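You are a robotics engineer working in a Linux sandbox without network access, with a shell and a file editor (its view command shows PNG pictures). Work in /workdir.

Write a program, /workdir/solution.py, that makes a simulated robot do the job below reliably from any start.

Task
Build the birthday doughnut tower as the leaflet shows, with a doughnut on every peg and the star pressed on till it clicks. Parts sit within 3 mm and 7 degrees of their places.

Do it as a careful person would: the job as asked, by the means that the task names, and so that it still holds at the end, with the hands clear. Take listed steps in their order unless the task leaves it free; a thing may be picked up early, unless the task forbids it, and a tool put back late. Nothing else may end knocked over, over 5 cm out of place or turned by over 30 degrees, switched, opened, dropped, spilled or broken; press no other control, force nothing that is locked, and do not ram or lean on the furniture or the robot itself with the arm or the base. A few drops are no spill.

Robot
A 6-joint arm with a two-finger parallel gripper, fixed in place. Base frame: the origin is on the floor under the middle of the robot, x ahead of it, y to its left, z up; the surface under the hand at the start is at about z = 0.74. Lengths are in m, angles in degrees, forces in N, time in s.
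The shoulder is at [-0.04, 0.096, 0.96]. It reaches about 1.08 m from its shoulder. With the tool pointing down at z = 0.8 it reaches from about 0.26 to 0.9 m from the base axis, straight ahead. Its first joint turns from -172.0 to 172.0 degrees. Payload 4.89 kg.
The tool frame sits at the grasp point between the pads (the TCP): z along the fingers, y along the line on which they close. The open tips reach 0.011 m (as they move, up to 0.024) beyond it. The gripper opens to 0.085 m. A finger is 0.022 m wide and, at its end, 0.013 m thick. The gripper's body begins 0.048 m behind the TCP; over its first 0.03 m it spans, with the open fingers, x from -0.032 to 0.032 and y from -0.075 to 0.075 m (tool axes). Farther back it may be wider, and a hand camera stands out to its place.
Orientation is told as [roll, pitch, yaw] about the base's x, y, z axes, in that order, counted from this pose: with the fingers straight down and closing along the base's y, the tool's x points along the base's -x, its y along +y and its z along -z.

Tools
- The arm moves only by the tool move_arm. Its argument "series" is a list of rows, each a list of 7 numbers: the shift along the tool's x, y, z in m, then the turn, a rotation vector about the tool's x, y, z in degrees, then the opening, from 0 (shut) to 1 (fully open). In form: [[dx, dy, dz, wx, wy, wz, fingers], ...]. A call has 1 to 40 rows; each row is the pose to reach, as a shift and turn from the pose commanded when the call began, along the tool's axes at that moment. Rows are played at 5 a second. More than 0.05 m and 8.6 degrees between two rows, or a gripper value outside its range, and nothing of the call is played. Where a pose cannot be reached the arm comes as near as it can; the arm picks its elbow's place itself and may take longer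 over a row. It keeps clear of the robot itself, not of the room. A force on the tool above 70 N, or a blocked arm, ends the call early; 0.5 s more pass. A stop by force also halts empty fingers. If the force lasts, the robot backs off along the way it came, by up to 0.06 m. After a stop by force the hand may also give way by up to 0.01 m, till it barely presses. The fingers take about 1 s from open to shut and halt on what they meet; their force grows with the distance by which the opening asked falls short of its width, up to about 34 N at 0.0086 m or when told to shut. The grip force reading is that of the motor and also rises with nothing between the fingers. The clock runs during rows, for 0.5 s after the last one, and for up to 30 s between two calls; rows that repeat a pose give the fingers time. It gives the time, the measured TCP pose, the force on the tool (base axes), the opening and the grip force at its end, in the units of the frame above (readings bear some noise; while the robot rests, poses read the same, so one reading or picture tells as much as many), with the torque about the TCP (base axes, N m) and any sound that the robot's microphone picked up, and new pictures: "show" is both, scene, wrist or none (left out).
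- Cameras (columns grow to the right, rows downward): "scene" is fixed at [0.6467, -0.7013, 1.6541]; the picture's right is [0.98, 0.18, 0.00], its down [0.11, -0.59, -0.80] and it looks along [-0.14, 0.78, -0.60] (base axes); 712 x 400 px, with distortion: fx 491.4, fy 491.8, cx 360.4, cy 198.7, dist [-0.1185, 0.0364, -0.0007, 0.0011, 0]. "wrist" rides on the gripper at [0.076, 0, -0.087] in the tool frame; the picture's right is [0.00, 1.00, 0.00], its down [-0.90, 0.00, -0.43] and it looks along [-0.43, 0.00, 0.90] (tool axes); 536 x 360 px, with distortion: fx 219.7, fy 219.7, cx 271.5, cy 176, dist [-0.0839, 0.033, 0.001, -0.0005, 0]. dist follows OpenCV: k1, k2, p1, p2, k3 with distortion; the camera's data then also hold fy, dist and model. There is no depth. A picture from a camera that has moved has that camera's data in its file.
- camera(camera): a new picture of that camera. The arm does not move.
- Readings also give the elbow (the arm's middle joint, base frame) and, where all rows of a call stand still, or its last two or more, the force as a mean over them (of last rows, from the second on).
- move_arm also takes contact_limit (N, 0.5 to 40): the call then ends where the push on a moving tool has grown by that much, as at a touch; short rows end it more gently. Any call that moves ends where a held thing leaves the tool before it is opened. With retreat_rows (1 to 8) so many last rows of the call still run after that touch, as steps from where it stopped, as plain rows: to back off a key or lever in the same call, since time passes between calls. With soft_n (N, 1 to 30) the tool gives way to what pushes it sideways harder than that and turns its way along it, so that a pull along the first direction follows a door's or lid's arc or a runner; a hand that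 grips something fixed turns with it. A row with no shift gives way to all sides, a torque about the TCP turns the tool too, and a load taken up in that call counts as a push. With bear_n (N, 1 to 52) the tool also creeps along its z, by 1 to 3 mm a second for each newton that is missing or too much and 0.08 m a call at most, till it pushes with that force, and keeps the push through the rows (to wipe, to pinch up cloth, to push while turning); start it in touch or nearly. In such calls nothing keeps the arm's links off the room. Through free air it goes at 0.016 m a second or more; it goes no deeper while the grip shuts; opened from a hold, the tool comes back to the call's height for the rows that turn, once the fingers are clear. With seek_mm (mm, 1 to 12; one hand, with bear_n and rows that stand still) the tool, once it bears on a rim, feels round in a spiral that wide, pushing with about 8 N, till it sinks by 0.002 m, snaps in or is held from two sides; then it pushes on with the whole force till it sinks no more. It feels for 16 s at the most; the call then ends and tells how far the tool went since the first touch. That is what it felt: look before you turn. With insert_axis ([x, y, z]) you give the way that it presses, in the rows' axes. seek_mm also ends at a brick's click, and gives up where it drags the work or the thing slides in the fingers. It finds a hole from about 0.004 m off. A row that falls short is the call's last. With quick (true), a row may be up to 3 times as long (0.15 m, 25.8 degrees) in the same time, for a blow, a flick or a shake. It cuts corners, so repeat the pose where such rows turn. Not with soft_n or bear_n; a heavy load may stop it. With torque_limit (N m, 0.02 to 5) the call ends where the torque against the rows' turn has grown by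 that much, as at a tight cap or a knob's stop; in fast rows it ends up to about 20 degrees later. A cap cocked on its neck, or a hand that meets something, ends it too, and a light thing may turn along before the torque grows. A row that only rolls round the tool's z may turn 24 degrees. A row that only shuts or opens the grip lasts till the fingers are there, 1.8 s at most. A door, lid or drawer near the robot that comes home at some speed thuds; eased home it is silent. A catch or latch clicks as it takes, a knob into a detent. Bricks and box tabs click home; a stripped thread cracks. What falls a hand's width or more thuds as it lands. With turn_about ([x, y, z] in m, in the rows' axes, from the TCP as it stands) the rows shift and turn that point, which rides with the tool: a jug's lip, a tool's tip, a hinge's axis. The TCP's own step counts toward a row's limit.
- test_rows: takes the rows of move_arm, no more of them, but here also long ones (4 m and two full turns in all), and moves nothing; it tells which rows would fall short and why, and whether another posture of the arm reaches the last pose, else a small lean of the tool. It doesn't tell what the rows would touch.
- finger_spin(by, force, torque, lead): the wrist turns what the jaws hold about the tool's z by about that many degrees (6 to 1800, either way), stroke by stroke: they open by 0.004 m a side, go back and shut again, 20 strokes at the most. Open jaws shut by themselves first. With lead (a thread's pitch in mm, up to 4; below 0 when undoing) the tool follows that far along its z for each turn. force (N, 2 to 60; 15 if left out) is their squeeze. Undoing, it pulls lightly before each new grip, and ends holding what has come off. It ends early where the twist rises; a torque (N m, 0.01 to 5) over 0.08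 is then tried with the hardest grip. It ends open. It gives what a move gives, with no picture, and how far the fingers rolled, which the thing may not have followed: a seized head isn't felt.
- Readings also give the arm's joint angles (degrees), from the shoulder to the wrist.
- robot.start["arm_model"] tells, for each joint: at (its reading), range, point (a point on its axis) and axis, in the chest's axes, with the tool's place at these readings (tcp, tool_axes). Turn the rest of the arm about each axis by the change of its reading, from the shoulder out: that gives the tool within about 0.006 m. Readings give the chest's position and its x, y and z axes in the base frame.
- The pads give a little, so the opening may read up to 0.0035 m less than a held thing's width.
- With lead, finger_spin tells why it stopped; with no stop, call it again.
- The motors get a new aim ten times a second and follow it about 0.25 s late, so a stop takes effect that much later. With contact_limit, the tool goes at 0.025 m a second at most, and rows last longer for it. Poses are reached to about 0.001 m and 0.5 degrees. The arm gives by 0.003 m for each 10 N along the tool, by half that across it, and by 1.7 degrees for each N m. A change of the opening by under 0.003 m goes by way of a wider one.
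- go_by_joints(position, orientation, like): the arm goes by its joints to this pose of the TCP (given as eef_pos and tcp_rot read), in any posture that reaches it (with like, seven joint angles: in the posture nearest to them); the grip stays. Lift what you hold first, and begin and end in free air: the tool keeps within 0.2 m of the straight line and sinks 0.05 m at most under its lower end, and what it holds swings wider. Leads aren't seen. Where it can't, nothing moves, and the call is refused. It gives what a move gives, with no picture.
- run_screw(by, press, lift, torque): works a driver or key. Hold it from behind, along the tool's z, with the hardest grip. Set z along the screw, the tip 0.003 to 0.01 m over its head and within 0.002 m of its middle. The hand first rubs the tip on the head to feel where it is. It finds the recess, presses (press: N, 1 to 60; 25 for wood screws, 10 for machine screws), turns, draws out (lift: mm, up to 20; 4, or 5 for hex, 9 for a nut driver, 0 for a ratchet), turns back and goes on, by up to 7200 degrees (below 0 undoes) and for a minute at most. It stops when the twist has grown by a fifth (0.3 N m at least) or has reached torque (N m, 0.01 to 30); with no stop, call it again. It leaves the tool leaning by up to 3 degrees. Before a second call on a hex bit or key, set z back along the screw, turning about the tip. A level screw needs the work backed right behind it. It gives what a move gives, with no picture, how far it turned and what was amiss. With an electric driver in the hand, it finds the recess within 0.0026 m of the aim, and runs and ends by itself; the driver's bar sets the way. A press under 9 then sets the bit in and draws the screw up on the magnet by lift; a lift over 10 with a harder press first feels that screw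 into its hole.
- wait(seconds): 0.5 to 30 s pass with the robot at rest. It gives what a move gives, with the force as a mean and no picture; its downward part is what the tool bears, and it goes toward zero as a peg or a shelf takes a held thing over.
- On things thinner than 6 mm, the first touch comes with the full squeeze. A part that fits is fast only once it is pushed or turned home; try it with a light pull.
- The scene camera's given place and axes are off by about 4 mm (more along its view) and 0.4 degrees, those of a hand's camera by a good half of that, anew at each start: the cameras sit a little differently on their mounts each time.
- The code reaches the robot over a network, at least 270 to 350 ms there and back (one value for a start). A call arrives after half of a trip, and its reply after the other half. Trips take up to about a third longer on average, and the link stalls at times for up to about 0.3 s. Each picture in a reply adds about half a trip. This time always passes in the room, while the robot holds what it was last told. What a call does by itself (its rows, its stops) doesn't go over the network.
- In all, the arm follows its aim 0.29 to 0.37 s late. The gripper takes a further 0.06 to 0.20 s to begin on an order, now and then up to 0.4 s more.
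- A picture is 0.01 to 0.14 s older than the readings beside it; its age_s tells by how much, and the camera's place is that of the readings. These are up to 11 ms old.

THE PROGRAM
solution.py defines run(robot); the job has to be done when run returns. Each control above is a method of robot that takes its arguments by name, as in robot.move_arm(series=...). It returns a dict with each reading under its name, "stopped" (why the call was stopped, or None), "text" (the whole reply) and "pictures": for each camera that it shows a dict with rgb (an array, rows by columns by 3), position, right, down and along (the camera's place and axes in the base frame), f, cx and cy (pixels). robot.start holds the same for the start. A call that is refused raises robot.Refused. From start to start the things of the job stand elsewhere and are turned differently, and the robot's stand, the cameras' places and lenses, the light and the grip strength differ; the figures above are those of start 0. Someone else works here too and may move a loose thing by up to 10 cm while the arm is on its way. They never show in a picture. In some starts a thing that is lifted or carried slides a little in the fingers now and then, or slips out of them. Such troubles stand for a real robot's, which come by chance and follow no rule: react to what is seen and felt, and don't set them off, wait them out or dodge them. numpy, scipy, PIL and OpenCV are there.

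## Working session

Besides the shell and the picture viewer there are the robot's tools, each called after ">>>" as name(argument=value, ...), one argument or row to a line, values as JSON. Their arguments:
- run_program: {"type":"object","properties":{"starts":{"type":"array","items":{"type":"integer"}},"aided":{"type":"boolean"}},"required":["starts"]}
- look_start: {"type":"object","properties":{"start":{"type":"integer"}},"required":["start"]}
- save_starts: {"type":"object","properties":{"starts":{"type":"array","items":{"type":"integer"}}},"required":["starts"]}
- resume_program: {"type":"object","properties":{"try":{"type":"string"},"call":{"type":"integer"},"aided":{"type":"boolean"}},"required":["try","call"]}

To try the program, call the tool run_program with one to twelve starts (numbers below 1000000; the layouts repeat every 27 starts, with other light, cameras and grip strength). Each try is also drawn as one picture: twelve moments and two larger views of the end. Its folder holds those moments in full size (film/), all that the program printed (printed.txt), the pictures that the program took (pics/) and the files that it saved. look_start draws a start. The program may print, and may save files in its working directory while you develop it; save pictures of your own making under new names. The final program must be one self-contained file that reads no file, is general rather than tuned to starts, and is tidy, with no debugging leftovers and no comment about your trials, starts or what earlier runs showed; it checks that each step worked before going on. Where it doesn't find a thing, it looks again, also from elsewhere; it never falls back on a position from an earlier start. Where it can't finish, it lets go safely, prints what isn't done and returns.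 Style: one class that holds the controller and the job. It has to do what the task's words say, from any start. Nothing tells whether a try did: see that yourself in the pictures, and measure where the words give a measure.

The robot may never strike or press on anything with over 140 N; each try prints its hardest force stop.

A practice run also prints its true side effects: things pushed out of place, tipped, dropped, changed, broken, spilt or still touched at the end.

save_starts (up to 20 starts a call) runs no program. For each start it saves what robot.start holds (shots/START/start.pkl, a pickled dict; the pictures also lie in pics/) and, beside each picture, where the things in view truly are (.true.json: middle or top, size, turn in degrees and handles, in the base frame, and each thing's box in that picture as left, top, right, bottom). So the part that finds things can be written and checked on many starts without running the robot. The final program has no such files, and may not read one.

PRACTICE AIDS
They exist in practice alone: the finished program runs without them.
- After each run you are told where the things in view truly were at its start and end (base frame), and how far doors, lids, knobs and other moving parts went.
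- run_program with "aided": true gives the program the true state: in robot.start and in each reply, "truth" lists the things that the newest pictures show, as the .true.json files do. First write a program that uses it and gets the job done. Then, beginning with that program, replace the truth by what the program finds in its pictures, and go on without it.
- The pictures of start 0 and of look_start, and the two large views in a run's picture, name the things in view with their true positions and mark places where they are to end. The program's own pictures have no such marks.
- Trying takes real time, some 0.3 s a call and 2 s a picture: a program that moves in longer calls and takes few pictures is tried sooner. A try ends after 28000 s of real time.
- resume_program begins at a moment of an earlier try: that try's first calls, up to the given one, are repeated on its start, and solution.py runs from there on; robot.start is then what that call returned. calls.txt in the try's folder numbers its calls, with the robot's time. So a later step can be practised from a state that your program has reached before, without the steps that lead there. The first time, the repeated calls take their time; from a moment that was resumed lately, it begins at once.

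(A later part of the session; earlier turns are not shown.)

```bash
cd /workdir && cat mk.sh && wc -l src/*.py dev_tail.py && cat src/a_geometry.py src/b_hand.py
```

```text
#!/bin/bash
cd /workdir
cat src/[a-f]_*.py > solution.py
[ "$1" != final ] && cat dev_tail.py >> solution.py
python -m py_compile solution.py && wc -l solution.py
  196 src/a_geometry.py
  104 src/b_hand.py
  276 src/c_vision.py
  234 src/d_scene.py
  134 src/e_plan.py
  623 src/f_job.py
   82 dev_tail.py
 1649 total
"""Builds the birthday doughnut tower with one arm and the camera on its wrist.

Things are unions of convex solids. Their poses come from fitting the solids' outlines to the
pictures, and the same solids serve to plan grasps and paths. Poses are 4 x 4 matrices in the
base frame; a part's own frame has its origin under its foot and its z up along its axis.
"""
from contextlib import suppress
from functools import lru_cache
from itertools import chain, combinations, product, repeat
from types import SimpleNamespace as Record

import cv2
import numpy as np
from scipy import ndimage
from scipy.spatial import ConvexHull
from scipy.spatial.transform import Rotation

MM = 0.001
TABLE_Z = 0.74
FULL_OPENING = 0.085
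UP = np.array([0.0, 0.0, 1.0])
FINGERS_DOWN = np.diag([-1.0, 1.0, -1.0, 1.0])


# ---------------------------------------------------------------- geometry

def wrap(angle, period=360.0):
    return (angle + period / 2) % period - period / 2


def shift(*offset):
    pose = np.eye(4)
    pose[:3, 3] = np.ravel(offset)
    return pose


def turn(*rotvec):
    """The pose of a rotation vector in degrees."""
    pose = np.eye(4)
    pose[:3, :3] = cv2.Rodrigues(np.radians(np.ravel(rotvec).astype(float)))[0]
    return pose


def rotvec_of(pose):
    return Rotation.from_matrix(pose[:3, :3]).as_rotvec(degrees=True)


def apply(pose, points):
    """Moves points (n, 3) by one pose, or by each of a stack of poses."""
    return points @ np.swapaxes(pose[..., :3, :3], -1, -2) + pose[..., None, :3, 3]


def distance_between(pose, other):
    return np.linalg.norm((pose - other)[:3, 3])


def heading(angle):
    return np.array([np.cos(np.radians(angle)), np.sin(np.radians(angle)), 0.0])


def swing_and_twist(pose):
    """Splits a rotation into a turn about z (twist) and then a lean of z (swing, a rotation vector)."""
    axis = np.cross(UP, pose[:3, 2])
    swing = axis / max(np.linalg.norm(axis), 1e-12) * tilt_of(pose)
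    flat = turn(-swing) @ pose
    return swing, np.degrees(np.arctan2(flat[1, 0], flat[0, 0]))


def tilt_of(pose):
    return np.degrees(np.arccos(np.clip(pose[2, 2], -1, 1)))


def yaw_of(pose):
    return swing_and_twist(pose)[1]


def upright(pose):
    return shift(pose[:3, 3]) @ turn(0, 0, yaw_of(pose))


def aim(yaw, tilt=0.0):
    """A tool that points down, its tips swung by tilt towards yaw; the camera rides behind."""
    return turn(0, 0, yaw) @ turn(0, -tilt, 0) @ FINGERS_DOWN


def ramp(value, low, high):
    return np.clip((value - low) / (high - low), 0, 1)


# ---------------------------------------------------------------- solids and parts

def posed(piece, pose):
    points, normals = apply(pose, piece.points), piece.planes[:, :3] @ pose[:3, :3].T
    return Record(points=points, paint=piece.paint, low=points.min(0), high=points.max(0),
                  planes=np.column_stack([normals, piece.planes[:, 3] - normals @ pose[:3, 3]]))


def solid(points, paint=None, hull=None):
    """A convex solid: its corners for drawing, and the planes of a plain hull for distances."""
    points = np.asarray(points, float)
    planes = ConvexHull(points if hull is None else hull).equations
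    return posed(Record(points=points, paint=paint, planes=np.unique(planes.round(6), axis=0)), np.eye(4))


def lathe(paint, sides, profile, at=(0, 0, 0)):
    """A round or square solid from (radius or half width, height) pairs in mm."""
    def rings(count, pairs):
        scale = 2 ** 0.5 if count == 4 else 1
        return np.array([heading(45 + 360 * k / count) * radius * scale + UP * z + at
                         for radius, z in pairs for k in range(count)]) * MM

    widest = max(radius for radius, _ in profile)
    hull = rings(min(sides, 24), [(widest, profile[0][1]), (widest, profile[-1][1])])
    return solid(rings(sides, profile), paint, hull)


def block(xs, ys, zs):
    return np.array(list(product(xs, ys, zs)), float)


def pillar(body, spigot):
    return [lathe('gold', 4, [(11.4, 0), (11.4, body)]),
            lathe('gold', 4, [(5.8, body), (5.8, spigot - 4), (3.4, spigot)])]


def pegs(places, deck):
    return [lathe('gold', 12, [(4, deck), (4, deck + 15.5), (2, deck + 20)], at) for at in places]


def star_ray(angle):
    corners = [heading(90 + angle + side) * radius for side, radius in ((0, 25.5), (-36, 10.7), (36, 10.7), (0, 0))]
    return solid([[x * MM, y * MM, (46 + z) * MM] for x, z, _ in corners for y in (-2.8, 2.8)], 'red')


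BASE_PEGS = [90 * heading(22.5 + 45 * k) for k in range(8)]
MIDDLE_PEGS = [53 * heading(45 + 90 * k) for k in range(4)]
DOUGHNUTS = ('chocolate', 'pink', 'white')
DOUGH = lathe('dough', 36, [(17.5, 0), (24.3, 2.5), (27.3, 7), (27.5, 12), (27.2, 15)])
SOLIDS = {
    'base': [lathe('plate', 96, [(123.2, 0), (123.2, 16)]), lathe('gold', 4, [(5.8, 16), (5.8, 26), (3.2, 30)]),
             *pegs(BASE_PEGS, 16)],
    'long pillar': pillar(52, 87),
    'middle plate': [lathe('plate', 64, [(82.6, 0), (82.6, 6)]), lathe('plate', 24, [(15, 6), (15, 22)]),
                     *pegs(MIDDLE_PEGS, 6)],
    'short pillar': pillar(30, 43),
    'top plate': [lathe('plate', 24, [(15, 0), (15, 14)]), lathe('plate', 48, [(33.7, 14), (33.7, 18)]),
                  lathe('gold', 16, [(5, 18), (5, 68)]), lathe('gold', 12, [(3, 68), (3, 77), (2.2, 79)])],
    'star': [lathe('red', 20, [(8.8, 0), (8.8, 18), (2.8, 23)]), lathe('red', 12, [(2.8, 23), (2.8, 40)]),
             *[star_ray(72 * k) for k in range(5)]],
    **{kind: [DOUGH, lathe(kind, 36, [(27.2, 15), (26.9, 17), (25, 20), (18.8, 22.3)])] for kind in DOUGHNUTS},
}
# The height (mm) of each part's middle, as its colour shows it.
MIDDLE = {'base': 16, 'long pillar': 33, 'middle plate': 6, 'short pillar': 17, 'top plate': 44, 'star': 36,
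          **dict.fromkeys(DOUGHNUTS, 11.5)}
# The turn about its axis (degrees) after which a part fits the same way again; round parts have small steps.
SYMMETRY = {'base': 90, 'long pillar': 90, 'middle plate': 90, 'short pillar': 90, 'top plate': 15, 'star': 180,
            **dict.fromkeys(DOUGHNUTS, 10)}


def make_thing(kind, pose):
    return Record(kind=kind, pose=pose, solids=SOLIDS[kind], score=0.0, sure=False, doubted=False, place=None)


def moved(thing, pose):
    return Record(**{**vars(thing), 'pose': pose})


def middle_of(thing):
    return thing.pose[:3, 3] + thing.pose[:3, 2] * MIDDLE[thing.kind] * MM


def corners_of(thing):
    return apply(thing.pose, np.vstack([piece.points for piece in thing.solids]))


def solids_of(things):
    return [posed(piece, thing.pose) for thing in things for piece in thing.solids]


def gaps(balls, solids, within=0.05):
    """The least gap between each set of balls (sets, n, 4) and each solid, as (sets, solids); at most within."""
    least, flat = np.full((len(balls), len(solids) + 1), within), balls.reshape(-1, 4)
    low, high = (np.ascontiguousarray(flat[:, :3].T + side * (flat[:, 3] + within)) for side in (-1, 1))
    lowest, highest = low.min(1), high.max(1)
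    for column, piece in enumerate(solids):
        if (lowest < piece.high).all() and (piece.low < highest).all():
            near = np.flatnonzero(low[2] < piece.high[2])
            for axis in range(3):
                near = near[(low[axis, near] < piece.high[axis]) & (piece.low[axis] < high[axis, near])]
            depth = (piece.planes[:, :3] @ flat[near, :3].T + piece.planes[:, 3:]).max(0)
            np.minimum.at(least[:, column], near // balls.shape[1], depth - flat[near, 3])
    return least


def gap_at(point, solids):
    return gaps(np.r_[point, 0][None, None], solids).min()


# ---------------------------------------------------------------- the hand (tool frame)

CAMERA_AT = np.array([76, 0, -87]) * MM
CAMERA_LEAN = 25.5
STAND_OFF = 0.085


def tip_depth(opening):
    """How far the finger tips reach beyond the TCP; the fingers swing on 57.5 mm links."""
    return -0.033 + np.sqrt(0.0575 ** 2 - (opening / 2 - 0.0057) ** 2)


@lru_cache(maxsize=None)
def finger_corners(opening_mm):
    """The corners of both fingers, their links and the palm, as convex solids."""
    half, tip = opening_mm / 2, tip_depth(opening_mm * MM) / MM
    finger = np.vstack([block((-11, 11), (half, half + 13), (tip,)), block((-11, 11), (half, half + 18), (tip - 40,))])
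    links = np.vstack([block((-14, 14), (half - 1, half + 34), (tip - 39,)), block((-20, 20), (7, 75), (-85,)),
                       block((-20, 20), (half - 1, half + 34), (tip - 56,))])
    palm = block((-32, 32), (0, 40), (-61, -85))
    return [corners * [MM, side * MM, MM] for corners in (finger, links, palm) for side in (-1, 1)]


@lru_cache(maxsize=None)
def hand_balls(opening_mm):
    """Balls (x, y, z, radius) that cover the hand, its camera and the last joint."""
    half, tip = opening_mm / 2, tip_depth(opening_mm * MM) / MM
    balls = [(x, side * (half + y), tip - z, 0) for side in (-1, 1) for z in (0, 6, 12, 20, 28, 36)
             for x in (-11, -5.5, 0, 5.5, 11) for y in (0, 6.5, 13 + z / 8) if z == 0 or abs(x) == 11 or y > 10]
    for side, share in product((-1, 1), (0, 0.33, 0.67, 1)):
        z = (tip - 48) * (1 - share) - 88 * share
        inner, outer = (half + 7) * (1 - share) + 14 * share, (half + 24) * (1 - share) + 62 * share
        balls += [(x, side * y, z, 10) for x in (-10, 0, 10) for y in (inner, (inner + outer) / 2, outer)]
    balls += [(x, y, -73, 12) for x in (-20, 0, 20) for y in (-24, -8, 8, 24)]
    balls += [(0, 0, z, 43) for z in range(-108, -290, -30)]
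    balls += [(76, -12, -89, 27), (76, 12, -89, 27), (55, 0, -115, 27), (-42, 0, -120, 22)]
    return np.array(balls) * MM


def part_balls(thing):
    """Points that cover a carried part, in its own frame."""
    points = np.vstack([piece.points * [share, share, 1] for piece in thing.solids for share in (1, 0.7, 0.35)])
    points = points[np.unique(np.rint(points / 0.012), axis=0, return_index=True)[1]]
    return np.c_[points, np.full(len(points), 2 * MM)]


def carried(poses, balls):
    return np.concatenate([apply(poses, balls[:, :3]), np.broadcast_to(balls[:, 3:], (len(poses), len(balls), 1))], -1)


def gap_between(thing, solids):
    return gaps(carried(thing.pose[None], part_balls(thing)), solids).min()


def glide(start, end, step=0.015, angle=5.0, rough_twist=0.0, bulge=np.zeros(3), straighten=0.0):
    """Tool poses from start (left out) to end. The way may bulge, and the tool may stand straighter halfway.

    Of the two ways round, the tool turns the one nearer to rough_twist.
    """
    (swing0, twist0), (swing1, twist1) = (swing_and_twist(pose @ FINGERS_DOWN) for pose in (start, end))
    lean0, lean1 = turn(0, 0, -twist0)[:3, :3] @ swing0, turn(0, 0, -twist1)[:3, :3] @ swing1
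    twist, way = rough_twist + wrap(twist1 - twist0 - rough_twist), end[:3, 3] - start[:3, 3]
    turning = abs(twist) + np.linalg.norm(lean1 - lean0) + np.pi * straighten * max(map(np.linalg.norm, (lean0, lean1)))
    count = int(max((np.linalg.norm(way) + np.pi * np.linalg.norm(bulge)) / step, turning / angle)) + 1
    poses = []
    for share in np.arange(1, count + 1) / count:
        hump = np.sin(np.pi * share)
        poses.append(shift(start[:3, 3] + way * share + bulge * hump) @ turn(0, 0, twist0 + twist * share)
                     @ turn((lean0 + (lean1 - lean0) * share) * (1 - straighten * hump)) @ FINGERS_DOWN)
    return np.array(poses)


# ---------------------------------------------------------------- grasps
# Where the pads may hold each part: (width, height on its axis, turn of the jaws about it, bite of the tips, cost).

HOLDS = {
    'long pillar': [(24, 38, 0, 14, 0), (24, 38, 0, 7, 0.4), (24, 38, 0, 1, 0.9), (12, 70, 0, 12, 0.6), (24, 18, 0, 7, 0.8)],
    'short pillar': [(24, 19, 0, 10, 0), (24, 20, 0, 6, 0.4), (24, 18, 0, 1, 0.9), (12, 37, 0, 5, 1.2)],
    'middle plate': [(30, 15.5, spin, bite, cost) for spin in (0, 30, 60) for bite, cost in ((6, 0), (4, 0.6))],
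    'top plate': [(10, 48, 0, 14, 0), (10, 40, 0, 7, 0.5), (10, 56, 0, 7, 0.7)],
    'star': [(6, 46, 0, 12, 0), (6, 46, 0, 6, 0.5), *[(17.6, 11, spin, 4.5, 1) for spin in (90, 75, 105)]],
    **dict.fromkeys(DOUGHNUTS, [(55, 11.5, 0, 7, 0), (55, 11.5, 0, 4.5, 0.5)]),
}


@lru_cache(maxsize=None)
def grasps(kind):
    """The tool's poses in the part's frame, cheapest first. The tool leans about the line on which the jaws close."""
    found, corners = [], np.vstack([piece.points for piece in SOLIDS[kind]])
    for width, height, spin, bite, cost in HOLDS[kind]:
        fingers = [solid(points) for points in finger_corners(round(width + 3))]
        for lean, aside in product(np.arange(-180, 180, 7.5), (0, -5, 5)):
            pose = shift(0, 0, height * MM) @ aim(spin, lean) @ shift(aside * MM, 0, bite * MM - tip_depth(width * MM))
            free = gaps(carried(np.linalg.inv(pose)[None], np.pad(corners, ((0, 0), (0, 1)))), fingers).min() > 1 * MM
            if free and abs(lean) <= (180 if kind in DOUGHNUTS else 90) and (lean or not aside):
                found.append(Record(pose=pose, width=width * MM, cost=cost + abs(lean) / 30 + abs(aside) / 12))
    return sorted(found, key=lambda grasp: grasp.cost)


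@lru_cache(maxsize=None)
def spins(kind):
    return np.array([turn(0, 0, angle) for angle in range(0, 360, SYMMETRY[kind])])
```

```bash
cd /workdir && cat src/c_vision.py
```

```text
# ---------------------------------------------------------------- pictures
# A view holds an undistorted, white-balanced picture, the camera's pose and lens, and a mask of the hand.

# For each paint, a mix of red, green and blue that is higher inside the outline than outside.
EDGE_MIX = {'gold': (0.55, 0, -1), 'plate': (0, 0, 1), 'red': (0.5, -1, 0), 'dough': (0.8, 0, -1),
            'chocolate': (0.3, -0.8, -0.3), 'pink': (0.6, -1, 0.3), 'white': (-0.3, 0.3, 0.6)}
# A pale part in shadow is darker than its ground; such an edge counts for this much.
SHADED = 0.5


def make_view(shot, gain, mount, tool, opening):
    lens = np.array([[shot['f'], 0, shot['cx']], [0, shot.get('fy', shot['f']), shot['cy']], [0, 0, 1]])
    ideal = np.array([[shot['f'], 0, shot['cx']], [0, shot['f'], shot['cy']], [0, 0, 1]])
    source = cv2.initUndistortRectifyMap(lens, np.array(shot.get('dist', [0.0] * 5)), None, ideal,
                                         shot['rgb'].shape[1::-1], cv2.CV_32FC2)[0]
    rgb = cv2.remap(shot['rgb'].astype(np.float32), source, None, cv2.INTER_CUBIC).clip(0, 255) * gain
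    axes = Rotation.from_matrix(np.transpose([shot['right'], shot['down'], shot['along']]))
    given = shift(shot['position']) @ turn(axes.as_rotvec(degrees=True))
    view = Record(rgb=rgb, given=given, pose=given @ mount, focal=shot['f'], centre=ideal[:2, 2], tool=tool,
                  clear=np.pad(np.ones(np.subtract(rgb.shape[:2], 10), np.float32), 5), tints={}, layers={})
    mask_out(view, [apply(tool, corners) for corners in finger_corners(round(opening / MM))])
    return view


def mask_out(view, point_sets):
    for points in point_sets:
        corners = silhouette(view, points).corners.round().astype(np.int32)
        cv2.fillConvexPoly(view.clear, corners, 0)
        cv2.polylines(view.clear, [corners], True, 0, 4)


def white_balance(views):
    """The gains that make the table's grey neutral, at a fixed brightness."""
    pixels = np.vstack([view.rgb[:200:4, ::4].reshape(-1, 3) for view in views])
    low, high = np.percentile(pixels.mean(1), (40, 90))
    pixels = pixels[(pixels.mean(1) > low) & (pixels.mean(1) < high)]
    return np.float32(170 / np.median(pixels.mean(1)) / np.median(pixels / pixels.mean(1, keepdims=True), axis=0))


def project(view, points):
    local = (points - view.pose[:3, 3]) @ view.pose[:3, :3]
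    return local[..., :2] / np.maximum(local[..., 2:], 1e-3) * view.focal + view.centre


def sample(image, pixels, outside=0.0):
    """The image's values at pixels (rows, columns, 2)."""
    return cv2.remap(image, pixels.astype(np.float32), None, cv2.INTER_LINEAR, borderValue=outside)


def tint(view, paint):
    """How much each pixel looks like a paint, from 0 to 1."""
    if paint not in view.tints:
        red, green, blue = cv2.split(view.rgb)
        warm, yellow = (red - green) / (red + green + 12), (green - blue) / (green + blue + 12)
        view.tints[paint] = {
            'gold': lambda: ramp(yellow - 0.6 * warm, 0.17, 0.31) * ramp(warm, -0.02, 0.04),
            'red': lambda: ramp(warm, 0.3, 0.48) * ramp(yellow, -0.12, -0.06) * ramp(red, 30, 55),
            'pink': lambda: ramp(warm, 0.08, 0.2) * ramp(-yellow, 0, 0.06) * ramp(red / (blue + 1), 1.0, 1.2),
            'chocolate': lambda: ramp(warm, 0.03, 0.12) * ramp(-green, -85, -60) * ramp(yellow, -0.04, 0.02),
            'dough': lambda: ramp(warm, 0.07, 0.12) * ramp(yellow, 0.12, 0.22) * ramp(green / (red + 1), 0.55, 0.63),
            'white': lambda: ramp(green, 40, 80) * ramp(-abs(warm), -0.1, -0.06) * ramp(-abs(yellow), -0.2, -0.12),
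            'plate': lambda: ramp(green, 30, 60) * ramp(-abs(warm), -0.1, -0.06) * ramp(-abs(yellow), -0.15, -0.09),
        }[paint]().astype(np.float32)
    return view.tints[paint]


def layers(view, paint):
    """Two channels: the paint's edge mix, and how well a pixel suits the inside of its outline."""
    if paint not in view.layers:
        view.layers[paint] = cv2.merge([view.rgb @ np.float32(EDGE_MIX[paint]), tint(view, paint)])
    return view.layers[paint]


def silhouette(view, points):
    """The order of the points on their outline in the picture, its corners and outward normals."""
    pixels = project(view, points)
    order = cv2.convexHull(pixels.astype(np.float32), returnPoints=False).ravel()
    corners = pixels[order]
    sides = np.roll(corners, -1, 0) - corners
    lengths = np.maximum(np.hypot(*sides.T), 1e-9)
    return Record(order=order, corners=corners, lengths=lengths, normals=sides[:, ::-1] * [1, -1] / lengths[:, None],
                  low=corners.min(0) - 2, high=corners.max(0) + 2, height=points[:, 2].mean())


def silhouettes(view, things):
    shapes = []
    for thing in things:
        if (middle_of(thing) - view.pose[:3, 3]) @ view.pose[:3, 2] > 0.03:
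            for piece in thing.solids:
                shapes.append(silhouette(view, apply(thing.pose, piece.points)))
                shapes[-1].paint = piece.paint
    return shapes


def outline(view, thing, blockers=(), spacing=2.5):
    """Points on the thing's visible outline, by paint: {paint: (points, normals in the picture)}."""
    shapes, found = silhouettes(view, [thing]), {}
    for piece, shape in zip(thing.solids, shapes):
        ends = np.r_[0, np.cumsum(shape.lengths)]
        steps = np.arange(0.5, ends[-1] + 0.5, max(spacing, ends[-1] * spacing / 400)).clip(max=ends[-1] - 1e-9)
        side = np.searchsorted(ends, steps, 'right') - 1
        share = ((steps - ends[side]) / shape.lengths[side])[:, None]
        first, second = piece.points[shape.order[side]], piece.points[np.roll(shape.order, -1)[side]]
        points = apply(thing.pose, first + (second - first) * share)
        pixels = project(view, points)
        seen = sample(view.clear, pixels[None])[0] > 0.99
        for other in (*shapes, *blockers):
            hides = other.paint == shape.paint or other.height > shape.height - 4 * MM
            if other is not shape and hides and (other.low < shape.high).all() and (shape.low < other.high).all():
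                seen &= (pixels @ other.normals.T - (other.corners * other.normals).sum(1)).max(1) > 1.5
        if seen.any():
            found.setdefault(piece.paint, []).append((points[seen], shape.normals[side][seen]))
    return {paint: tuple(map(np.vstack, zip(*parts))) for paint, parts in found.items()}


def find_edges(view, paint, pixels, normals, reach):
    """Where the paint's edge lies along each normal (pixels), and how clear it is (0 to 1)."""
    steps = np.arange(-reach - 2.5, reach + 2.51, 0.25)
    strips = sample(layers(view, paint), pixels[:, None] + normals[:, None] * steps[:, None])
    steps, drop = steps[10:-10], (strips[:, 7:-13, 0] - strips[:, 13:-7, 0])
    suits = np.maximum(strips[:, :-20, 1], strips[:, 4:-16, 1])
    if paint in ('plate', 'white'):
        drop = np.maximum(drop, -SHADED * drop)
    else:
        suits *= 1 - 0.7 * np.minimum(strips[:, 20:, 1], strips[:, 18:-2, 1])
    peaks = np.zeros_like(drop)
    peaks[:, 1:-1] = drop[:, 1:-1] * ((drop[:, 1:-1] >= drop[:, 2:]) & (drop[:, 1:-1] >= drop[:, :-2]))
    best = (np.sqrt(np.maximum(peaks, 0)) * (0.3 + suits) / (1 + 0.5 * (steps / reach) ** 2)).argmax(1)
    rows = np.arange(len(best))
    crest = np.maximum(drop - 0.7 * drop[rows, best, None], 0) * (abs(steps - steps[best, None]) < 1.1) + 1e-9
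    return crest @ steps / crest.sum(1), ramp(peaks[rows, best], 2, 8) * (0.3 + 0.7 * suits[rows, best])


def edge_equations(view, thing, blockers, reach):
    """For each point of the outline: its miss, its weight, and how motions of thing and camera change the miss."""
    equations = [np.empty((0, 14))]
    for paint, (points, normals) in outline(view, thing, blockers).items():
        miss, weight = find_edges(view, paint, project(view, points), normals, reach)
        local = (points - view.pose[:3, 3]) @ view.pose[:3, :3]
        slope = np.c_[normals, -(normals * local[:, :2]).sum(1) / local[:, 2]] * view.focal / local[:, 2:]
        push = slope @ view.pose[:3, :3].T
        equations.append(np.c_[miss, weight, push * MM, np.radians(np.cross(points - middle_of(thing), push)),
                               -slope * MM, -np.radians(np.cross(local, slope))])
    return np.vstack(equations)


def solve_edges(equations, columns, leeway, so_far, reach):
    """The step (mm, degrees) that best meets the edges, held back by each freedom's leeway."""
    miss, step = equations[:, 0], np.zeros(len(leeway))
    spring = 1 / np.square(leeway)
    for width in (reach, reach / 2, reach / 3, reach / 4):
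        weight = equations[:, 1] / (1 + ((miss - columns @ step) / width) ** 2) ** 2
        step = np.linalg.solve(columns.T * weight @ columns + np.diag(spring), columns.T * weight @ miss - spring * so_far)
    return step


def nudged(thing, step, axes=np.eye(3)):
    centre = middle_of(thing)
    return moved(thing, shift(centre + axes @ step[:3] * MM) @ turn(axes @ step[3:6]) @ shift(-centre) @ thing.pose)


def fit(thing, views, leeway, others=(), axes=np.eye(3), reaches=(5, 3, 2, 2)):
    """A copy of the thing, drawn onto the edges in the views. Leeway is in mm and degrees, along and about the axes.

    Its score is the share of the visible outline that the pictures bear out.
    """
    blockers, total = [silhouettes(view, others) for view in views], np.zeros(6)
    for reach in reaches:
        equations = np.vstack([np.empty((0, 14)),
                               *[edge_equations(view, thing, hiding, reach) for view, hiding in zip(views, blockers)]])
        columns = np.c_[equations[:, 2:5] @ axes, equations[:, 5:8] @ axes]
        step = solve_edges(equations, columns, np.maximum(leeway, 1e-3), total, reach)
        thing, total = nudged(thing, step, axes), total + step
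    tolerance = np.maximum(np.linalg.norm(equations[:, 2:5], axis=1), 0.9)
    support = equations[:, 1] * ramp(-abs(equations[:, 0] - columns @ step) / tolerance, -1.6, -0.8)
    thing.score = support.sum() / max(len(support), 15)
    return thing


def best_offset(thing, offsets, views):
    """Among shifts of the thing, the one whose outline best parts its paint from the ground."""
    total, count = np.zeros(len(offsets)), 1
    for view in views:
        gap = max(1.4, 2.5 * MM * view.focal / np.linalg.norm(middle_of(thing) - view.pose[:3, 3]))
        for paint, (points, normals) in outline(view, thing, spacing=2 * gap).items():
            pixels = project(view, points + offsets[:, None])
            inner, outer = (sample(layers(view, paint), pixels + side * gap * normals) for side in (-1, 1))
            total += (np.clip((inner[..., 0] - outer[..., 0]) / 25, -1, 1) * inner[..., 1]).sum(1)
            count += len(points)
    thing = moved(thing, shift(offsets[total.argmax()]) @ thing.pose)
    thing.score = total.max() / max(count, 12)
    return thing


@lru_cache(maxsize=None)
def resting_turns(kind, tumbled):
    """The ways in which a part stands; if tumbled, also those in which it leans or lies."""
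    spins = {'base': range(0, 90, 9), 'middle plate': range(0, 90, 10), 'star': range(0, 180, 15),
             'long pillar': range(0, 90, 15), 'short pillar': range(0, 90, 15)}.get(kind, (0,))
    turns = [turn(0, 0, spin) for spin in spins]
    leans = {'long pillar': (90,), 'short pillar': (70, 90, 110), 'top plate': (20, 116), 'star': (100,),
             **dict.fromkeys(DOUGHNUTS, (25, 50, 80))}.get(kind, ())
    if tumbled:
        turns += [turn(0, 0, yaw) @ turn(lean, 0, 0) for lean in leans for yaw in range(0, 360, 15 if lean > 60 else 30)]
    return turns


def icing_match(doughnut, views):
    """How well the faces in view show the doughnut's icing on its top and bare dough underneath."""
    total, weights = 0.0, 1e-6
    for view in views:
        sight = view.pose[:3, 3] - middle_of(doughnut)
        facing = sight @ doughnut.pose[:3, 2] / np.linalg.norm(sight)
        ring = np.array([heading(a) * radius + UP * (21 if facing > 0 else 1)
                         for a in range(0, 360, 30) for radius in (13, 16, 19, 22)]) * MM
        pixels = project(view, apply(doughnut.pose, ring))[None]
        weight = sample(view.clear, pixels) * facing ** 2
        total += (sample(tint(view, doughnut.kind if facing > 0 else 'dough'), pixels) * weight).sum()
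        weights += weight.sum()
    return total / weights


def settle(thing, views, others=(), leeway=5):
    """The thing fitted with all freedoms; it stays level unless the views speak against that."""
    best = fit(thing, views, np.multiply((1, 1, 1, 2, 2, 2), leeway), others)
    if tilt_of(best.pose) < 20:
        level = fit(moved(best, upright(best.pose)), views, np.multiply((1, 1, 1, 0, 0, 2), leeway), others)
        if tilt_of(best.pose) < 3 or level.score > best.score - 0.04:
            best = level
    if thing.kind in DOUGHNUTS:
        best.score *= ramp(icing_match(best, views), 0.08, 0.35)
    best.score *= ramp(corners_of(best)[:, 2].min() - TABLE_Z, -0.012, -0.004)
    return best


def search(kind, seed, views, others=(), tumbled=True):
    """The best pose of a part whose middle is near the seed."""
    across = np.arange(-15, 16, 3) * MM
    offsets, trials = block(across, across, np.arange(-8, 9, 4) * MM), []
    for rotation in resting_turns(kind, tumbled):
        thing = make_thing(kind, shift(seed) @ rotation @ shift(0, 0, -MIDDLE[kind] * MM))
        thing.pose[2, 3] += max(0, TABLE_Z + 8 * MM - corners_of(thing)[:, 2].min())
        trials.append(best_offset(thing, offsets, views))
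    trials.sort(key=lambda trial: -trial.score)
    best = max((fit(trial, views, (5, 5, 5, 10, 10, 10), others) for trial in trials[:5]), key=lambda one: one.score)
    if kind in DOUGHNUTS and tumbled:
        flipped = moved(best, best.pose @ shift(0, 0, 23 * MM) @ turn(180, 0, 0))
        if icing_match(flipped, views) > icing_match(best, views) + 0.2:
            best = flipped
    return settle(best, views, others)


def find_in_hand(held, view):
    """The held part as the view shows it. It stays midway between the pads, and can only sink or pivot there."""
    jaws = view.tool[:3, 1]
    level = np.cross(UP, jaws) / np.linalg.norm(np.cross(UP, jaws))
    axes = np.c_[level, jaws, np.cross(level, jaws)]
    leeway = (0.15, 1, 2, 0.2, 0.5, 3 if held.kind == 'middle plate' else 0.2)
    trials = [fit(nudged(held, np.array([0, 0, sunk, 0, 0, 0]), axes), [view], leeway, axes=axes, reaches=(4, 3, 2))
              for sunk in (0, 3, 6, 9, 12)]
    seen = max(trials, key=lambda one: one.score - 20 * np.linalg.norm(middle_of(one) - middle_of(held)))
    return moved(seen, shift(jaws * (jaws @ (middle_of(held) - middle_of(seen)))) @ seen.pose)


def find_again(tower, views):
    """The best pose of a tower that was pushed along the table."""
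    def spun(thing, angles, steps):
        offsets = block(steps * MM, steps * MM, (0,))
        trials = [best_offset(moved(thing, thing.pose @ turn(0, 0, angle)), offsets, views) for angle in angles]
        return sorted(trials, key=lambda trial: -trial.score)

    rough = spun(tower, range(-24, 25, 8), np.arange(-120, 121, 4))[0]
    trials = [fit(trial, views, (5, 5, 0, 0, 0, 3)) for trial in spun(rough, range(-90, 90, 3), np.arange(-6, 7, 3))[:6]]
    return max(trials, key=lambda one: one.score - abs(wrap(yaw_of(one.pose) - yaw_of(tower.pose))) / 3000)
```

```bash
cd /workdir && cat src/d_scene.py
```

```text
def calibrate(base, views):
    """Fits the base's pose together with how the camera sits on its mount, and gives both."""
    leeway = (50, 50, 1, 0.001, 0.001, 20, 8, 8, 8, 0.5, 0.5, 0.5)
    base = moved(base, shift(*base.pose[:2, 3], TABLE_Z) @ turn(0, 0, yaw_of(base.pose)))
    mount, total = np.eye(4), np.zeros(12)
    for reach in (8, 6, 4, 3, 2, 2):
        for view in views:
            view.pose = view.given @ mount
        equations = np.vstack([edge_equations(view, base, (), reach) for view in views])
        step = solve_edges(equations, equations[:, 2:], leeway, total, reach)
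        base, mount, total = nudged(base, step), mount @ shift(step[6:9] * MM) @ turn(step[9:]), total + step
    return base, mount


# ---------------------------------------------------------------- maps of the table
# A chart is a square grid in the base frame's x and y; its columns run along x and its rows along y.

def make_chart(centre, reach, cell):
    return Record(centre=centre, reach=reach, origin=centre[:2] - reach, cell=cell, size=int(2 * reach / cell))


def read_chart(chart, image, points):
    cells = np.clip(np.rint((points[..., :2] - chart.origin) / chart.cell).astype(int), 0, chart.size - 1)
    return image[cells[..., 1], cells[..., 0]]


def blend(chart, z, views, image_of, steepness):
    """The views' images laid onto a level plane and averaged, in favour of those that look straight down."""
    total, weights = 0, 1e-6
    axis = np.arange(chart.size, dtype=np.float32) * chart.cell
    for view in views:
        corner = np.r_[chart.origin, z] - view.pose[:3, 3]
        lens = [[view.focal, 0, view.centre[0]], [0, view.focal, view.centre[1]], [0, 0, 1]]
        mapping = lens @ view.pose[:3, :3].T @ np.c_[np.eye(3)[:, :2] * chart.cell, corner]
        image, clear = (cv2.warpPerspective(source, mapping, (chart.size, chart.size),
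                                            flags=cv2.INTER_LINEAR | cv2.WARP_INVERSE_MAP)
                        for source in (image_of(view), view.clear))
        x, y, drop = axis + np.float32(corner[0]), axis[:, None] + np.float32(corner[1]), np.float32(corner[2])
        ahead = x * view.pose[0, 2] + y * view.pose[1, 2] + drop * view.pose[2, 2] > 0.03
        weight = (clear * ahead * (drop ** 2 / (x * x + y * y + drop ** 2)) ** (steepness / 2))[..., None]
        total, weights = total + image.reshape(*clear.shape, -1) * weight, weights + weight
    return np.squeeze(total / weights).astype(np.float32)


def ring_scores(chart, image, inner, outer):
    """How evenly a circle of the inner radius is brighter than one of the outer radius (mm)."""
    def at(radius, angle):
        return np.roll(image, -np.rint(heading(angle)[1::-1] * radius * MM / chart.cell).astype(int), (0, 1))

    return np.mean([np.clip((at(inner, a) - at(outer, a)) / 25, -1, 1) for a in range(0, 360, 15)], 0)


# Marks that lead to parts. A pale ring: its radii (mm, inside and outside), its height, and the middle above it.
RINGS = {'base': ([(116, 130)], 16, 0), 'middle plate': ([(76, 89)], 6, 0), 'top plate': ([(27, 39)], 18, 26),
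         'white': ([(17, 31), (17, 0)], 20, -8)}
MARKS = {'base': ['base'], 'middle plate': ['middle plate'], 'top plate': ['top plate', 'gold'], 'star': ['red'],
         'long pillar': ['gold'], 'short pillar': ['gold'], **{kind: [kind, 'dough'] for kind in DOUGHNUTS}}
LOOKALIKES = {'middle plate': ['plate'], 'top plate': ['gold', 'plate', 'white', 'dough'], 'star': ['red', 'pink'],
              'long pillar': ['gold', 'dough'], 'short pillar': ['gold', 'dough'],
              'chocolate': ['dough', *DOUGHNUTS], 'pink': ['dough', 'red', *DOUGHNUTS], 'white': ['dough', 'plate', *DOUGHNUTS]}


def seeds(mark, views, chart, highest):
    """The places where a mark suggests a part's middle, best first. Parts may rest up to highest above the table."""
    if mark in RINGS:
        rings, height, rise = RINGS[mark]
        heights = TABLE_Z + height * MM + np.arange(0.003, highest + 0.004, 0.012)
        images = [blend(chart, z, views, lambda view: view.rgb[..., 2].copy(), 6) for z in heights]
        votes = np.array([np.min([ring_scores(chart, image, *ring) for ring in rings], 0) for image in images])
        heights, blur = heights + rise * MM, 3 * MM
    else:
        tall = mark in ('gold', 'red')
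        heights = TABLE_Z + np.arange(0.012, highest + (0.055 if tall else 0.03), 0.008)
        votes = np.array([blend(chart, z, views, lambda view: tint(view, mark), 3) for z in heights])
        blur = (5 if tall else 14) * MM
    votes = ndimage.gaussian_filter(votes, (0.6, blur / chart.cell, blur / chart.cell), mode='nearest')
    best = votes.max(0)
    peaks = np.argwhere((best == ndimage.maximum_filter(best, int(0.024 / chart.cell))) & (best > 0.05))
    return [np.r_[chart.origin + chart.cell * np.array([column, row]), heights[votes[:, row, column].argmax()]]
            for row, column in sorted(map(tuple, peaks), key=lambda peak: -best[peak])[:40]]


def best_views(views, point, most=4):
    """The views that show the point largest."""
    def size(view):
        offset = point - view.pose[:3, 3]
        around = project(view, point + 0.015 * np.array([heading(a) for a in (0, 90, 180, 270)]))
        seen = sample(view.clear, around[None]).mean() * (offset @ view.pose[:3, 2] > 0.03)
        return seen * -offset[2] / (offset @ offset)

    return [view for view in sorted(views, key=size, reverse=True)[:most] if size(view) > 0.5]


def find_base(views, chart):
    trials = [search('base', seed, best_views(views, seed), tumbled=False)
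              for seed in seeds('base', views, make_chart(chart.centre, chart.reach, 3 * MM), 0)[:3]]
    return max((trial for trial in trials if trial.score > 0.3), key=lambda trial: trial.score, default=None)


def square_up(base, views, table):
    """The base turned so that its axes are those of its square stud, with x nearest to the table's length."""
    eighths = [fit(moved(base, base.pose @ turn(0, 0, angle)), views, (0, 0, 0, 0, 0, 0)) for angle in (0, 45)]
    yaw = yaw_of(max(eighths, key=lambda one: one.score).pose)
    return moved(base, shift(base.pose[:3, 3]) @ turn(0, 0, yaw_of(table) + 90 + wrap(yaw - yaw_of(table), 90)))


def straight_edges(chart, image):
    """Long straight edges in a map: (one end, other end, step in brightness across)."""
    found = cv2.createLineSegmentDetector().detect(np.clip(image, 0, 255).astype(np.uint8))[0]
    edges = []
    for ends in [] if found is None else found.reshape(-1, 2, 2) * chart.cell + chart.origin:
        along = ends[1] - ends[0]
        if np.linalg.norm(along) > 0.06:
            line, across = np.linspace(*ends, 20), along[::-1] * [1, -1] / np.linalg.norm(along) * 0.015
            sides = [np.median(read_chart(chart, image, line + sign * across)) for sign in (1, -1)]
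            edges.append((*ends, abs(sides[0] - sides[1]) * (min(sides) > 5)))
    return edges


LEAFLET_WIDTH, LEAFLET_LENGTH = 0.42, 0.3


def raised_points(views):
    """Marks that two views agree on, which lie well above the table."""
    sift, points = cv2.SIFT_create(contrastThreshold=0.015), []
    marks = [sift.detectAndCompute(np.clip(view.rgb.mean(2), 0, 255).astype(np.uint8), view.clear.astype(np.uint8))
             for view in views]
    for (one, (keys, looks)), (two, (other_keys, other_looks)) in combinations(zip(views, marks), 2):
        if min(len(keys), len(other_keys)) < 2:
            continue
        for match, second in cv2.BFMatcher().knnMatch(looks, other_looks, k=2):
            if match.distance < 0.8 * second.distance:
                rays = np.array([view.pose[:3, :3] @ np.r_[(key.pt - view.centre) / view.focal, 1]
                                 for view, key in ((one, keys[match.queryIdx]), (two, other_keys[match.trainIdx]))])
                depths = np.linalg.lstsq(rays.T * [1, -1], two.pose[:3, 3] - one.pose[:3, 3], rcond=None)[0]
                ends = np.array([one.pose[:3, 3], two.pose[:3, 3]]) + rays * depths[:, None]
                baseline = np.linalg.norm(np.cross(two.pose[:3, 3] - one.pose[:3, 3], rays[0] / np.linalg.norm(rays[0])))
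                if depths.min() > 0.1 and baseline > 0.08 and np.linalg.norm(ends[0] - ends[1]) < 3 * MM:
                    points.append(ends.mean(0))
    points = np.reshape(points, (-1, 3))
    return points[points[:, 2] > TABLE_Z + 0.02]


def find_leaflet(views):
    """The leaning leaflet and the foot that it stands on, as solids; none if it isn't seen."""
    points, best = raised_points(views), np.empty((0, 3))
    random = np.random.default_rng(0)
    for _ in range(600 if len(points) > 12 else 0):
        a, b, c = points[random.choice(len(points), 3, replace=False)]
        normal = np.cross(b - a, c - a)
        normal /= np.linalg.norm(normal) + 1e-12
        near = points[abs((points - a) @ normal) < 5 * MM]
        if 0.25 < abs(normal[2]) < 0.75 and len(near) > len(best):
            best = near
    if len(best) < 12:
        return []
    for _ in range(3):
        normal = np.linalg.svd(best - best.mean(0), full_matrices=False)[2][2]
        normal *= np.sign(normal[2])
        across = np.cross(UP, normal) / np.linalg.norm(normal[:2])
        near = (abs((points - best.mean(0)) @ normal) < 5 * MM) & (abs((points - best.mean(0)) @ across) < 0.3)
        best = points[near]
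    slope = np.cross(normal, across)
    foot = best.mean(0) - slope * (best[:, 2].mean() - TABLE_Z) / slope[2]
    sides = leaflet_sides(views, foot + across * np.percentile((best - foot) @ across, (1, 99)).mean(), across, slope)
    return [solid([side + along * way + depth * thickness for side in sides for along in (0, length) for depth in (0, 1)])
            for way, length, thickness in ((slope, LEAFLET_LENGTH + 0.012, -8 * MM * normal),
                                           (np.cross(UP, across), 0.2, 5 * MM * UP))]


def leaflet_sides(views, middle, across, slope):
    """The two ends of the leaflet's foot, a little apart from its edges, which are brighter than their ground."""
    aside = np.arange(-0.03, 0.03, MM)
    lines = middle + aside[:, None, None] * across + np.linspace(0.02, LEAFLET_LENGTH - 0.02, 40)[:, None] * slope
    contrast = np.zeros(len(aside))
    for view, side in product(views, (-across, across)):
        inner, outer = (project(view, lines + side * (LEAFLET_WIDTH / 2 + step)) for step in (-2 * MM, 2 * MM))
        drop = sample(layers(view, 'plate'), inner)[..., 0] - sample(layers(view, 'plate'), outer)[..., 0]
        contrast += (drop.clip(-30, 30) * sample(view.clear, inner) * sample(view.clear, outer)).sum(1)
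    return [middle + across * (aside[contrast.argmax()] + side * (LEAFLET_WIDTH / 2 + 2 * MM)) for side in (-1, 1)]


def find_table(edges, robot_at):
    """The table's frame, from its front edge against the dark floor: x runs inwards and y to the left."""
    one, two, _ = max(edges, key=lambda edge: np.linalg.norm(edge[1] - edge[0]) * edge[2])
    inward = (two - one)[::-1] * [1, -1]
    inward *= np.sign(inward @ (one - robot_at[:2]))
    return shift(*one, TABLE_Z) @ turn(0, 0, np.degrees(np.arctan2(inward[1], inward[0])))


def find_wall(chart, brightness, table, leftmost):
    """How far left (table frame) the hand may go: up to the dark seam at the wall's foot, or just past the things."""
    across = leftmost + np.arange(0.015, 0.33, 0.002)
    lines = apply(table, block(np.linspace(0.04, 0.5, 40), across, (0,))).reshape(40, -1, 3)
    seen = read_chart(chart, brightness, lines)
    seam = np.median(np.minimum(seen[:, :-24], seen[:, 24:]) - seen[:, 12:-12], 0)
    return across[12 + seam.argmax()] if seam.max() > 4 else leftmost + 0.06


def walls(table, left):
    """The wall on the left, the one behind the table, and the room under the ceiling that a shelf may take."""
    return [solid(apply(table, block(*spans))) for spans in (((-0.3, 1), (left - 0.01, left + 0.3), (0, 1)),
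                                                            ((0.68, 1), (-2, 2), (0, 1)), ((0.48, 1), (-2, 2), (0.61, 1)))]


def regions(chart, mask, least_area):
    """The convex outlines (base x and y) of a mask's large patches."""
    mask = cv2.morphologyEx(mask.astype(np.uint8), cv2.MORPH_OPEN, np.ones((7, 7)))
    return [cv2.convexHull(patch)[:, 0] * chart.cell + chart.origin
            for patch in cv2.findContours(mask, cv2.RETR_EXTERNAL, cv2.CHAIN_APPROX_SIMPLE)[0]
            if cv2.contourArea(patch) * chart.cell ** 2 > least_area]


def find_clutter(chart, picture):
    """Large blue, green and purple things, as solids of a hand's height."""
    red, green, blue = cv2.split(picture)
    return [solid([(*corner, z) for corner in patch for z in (TABLE_Z, TABLE_Z + 0.1)])
            for patch in regions(chart, np.maximum(green, blue) > 1.25 * red + 10, 0.004)]


def find_relief(chart, picture, edges):
    """How high the low things rise over the table: the wooden board, and rims along straight edges."""
    def cells(points):
        return np.rint((np.array(points) - chart.origin) / chart.cell).astype(np.int32)

    relief = np.zeros(picture.shape[:2], np.float32)
    for edge in edges:
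        cv2.polylines(relief, [cells(edge[:2])], False, 0.012, 3)
    red, green, blue = cv2.split(picture)
    for patch in regions(chart, (red > 1.3 * blue) & (green > 1.15 * blue) & (green > 90), 0.01):
        cv2.fillConvexPoly(relief, cells(patch), 0.009)
    return relief
```

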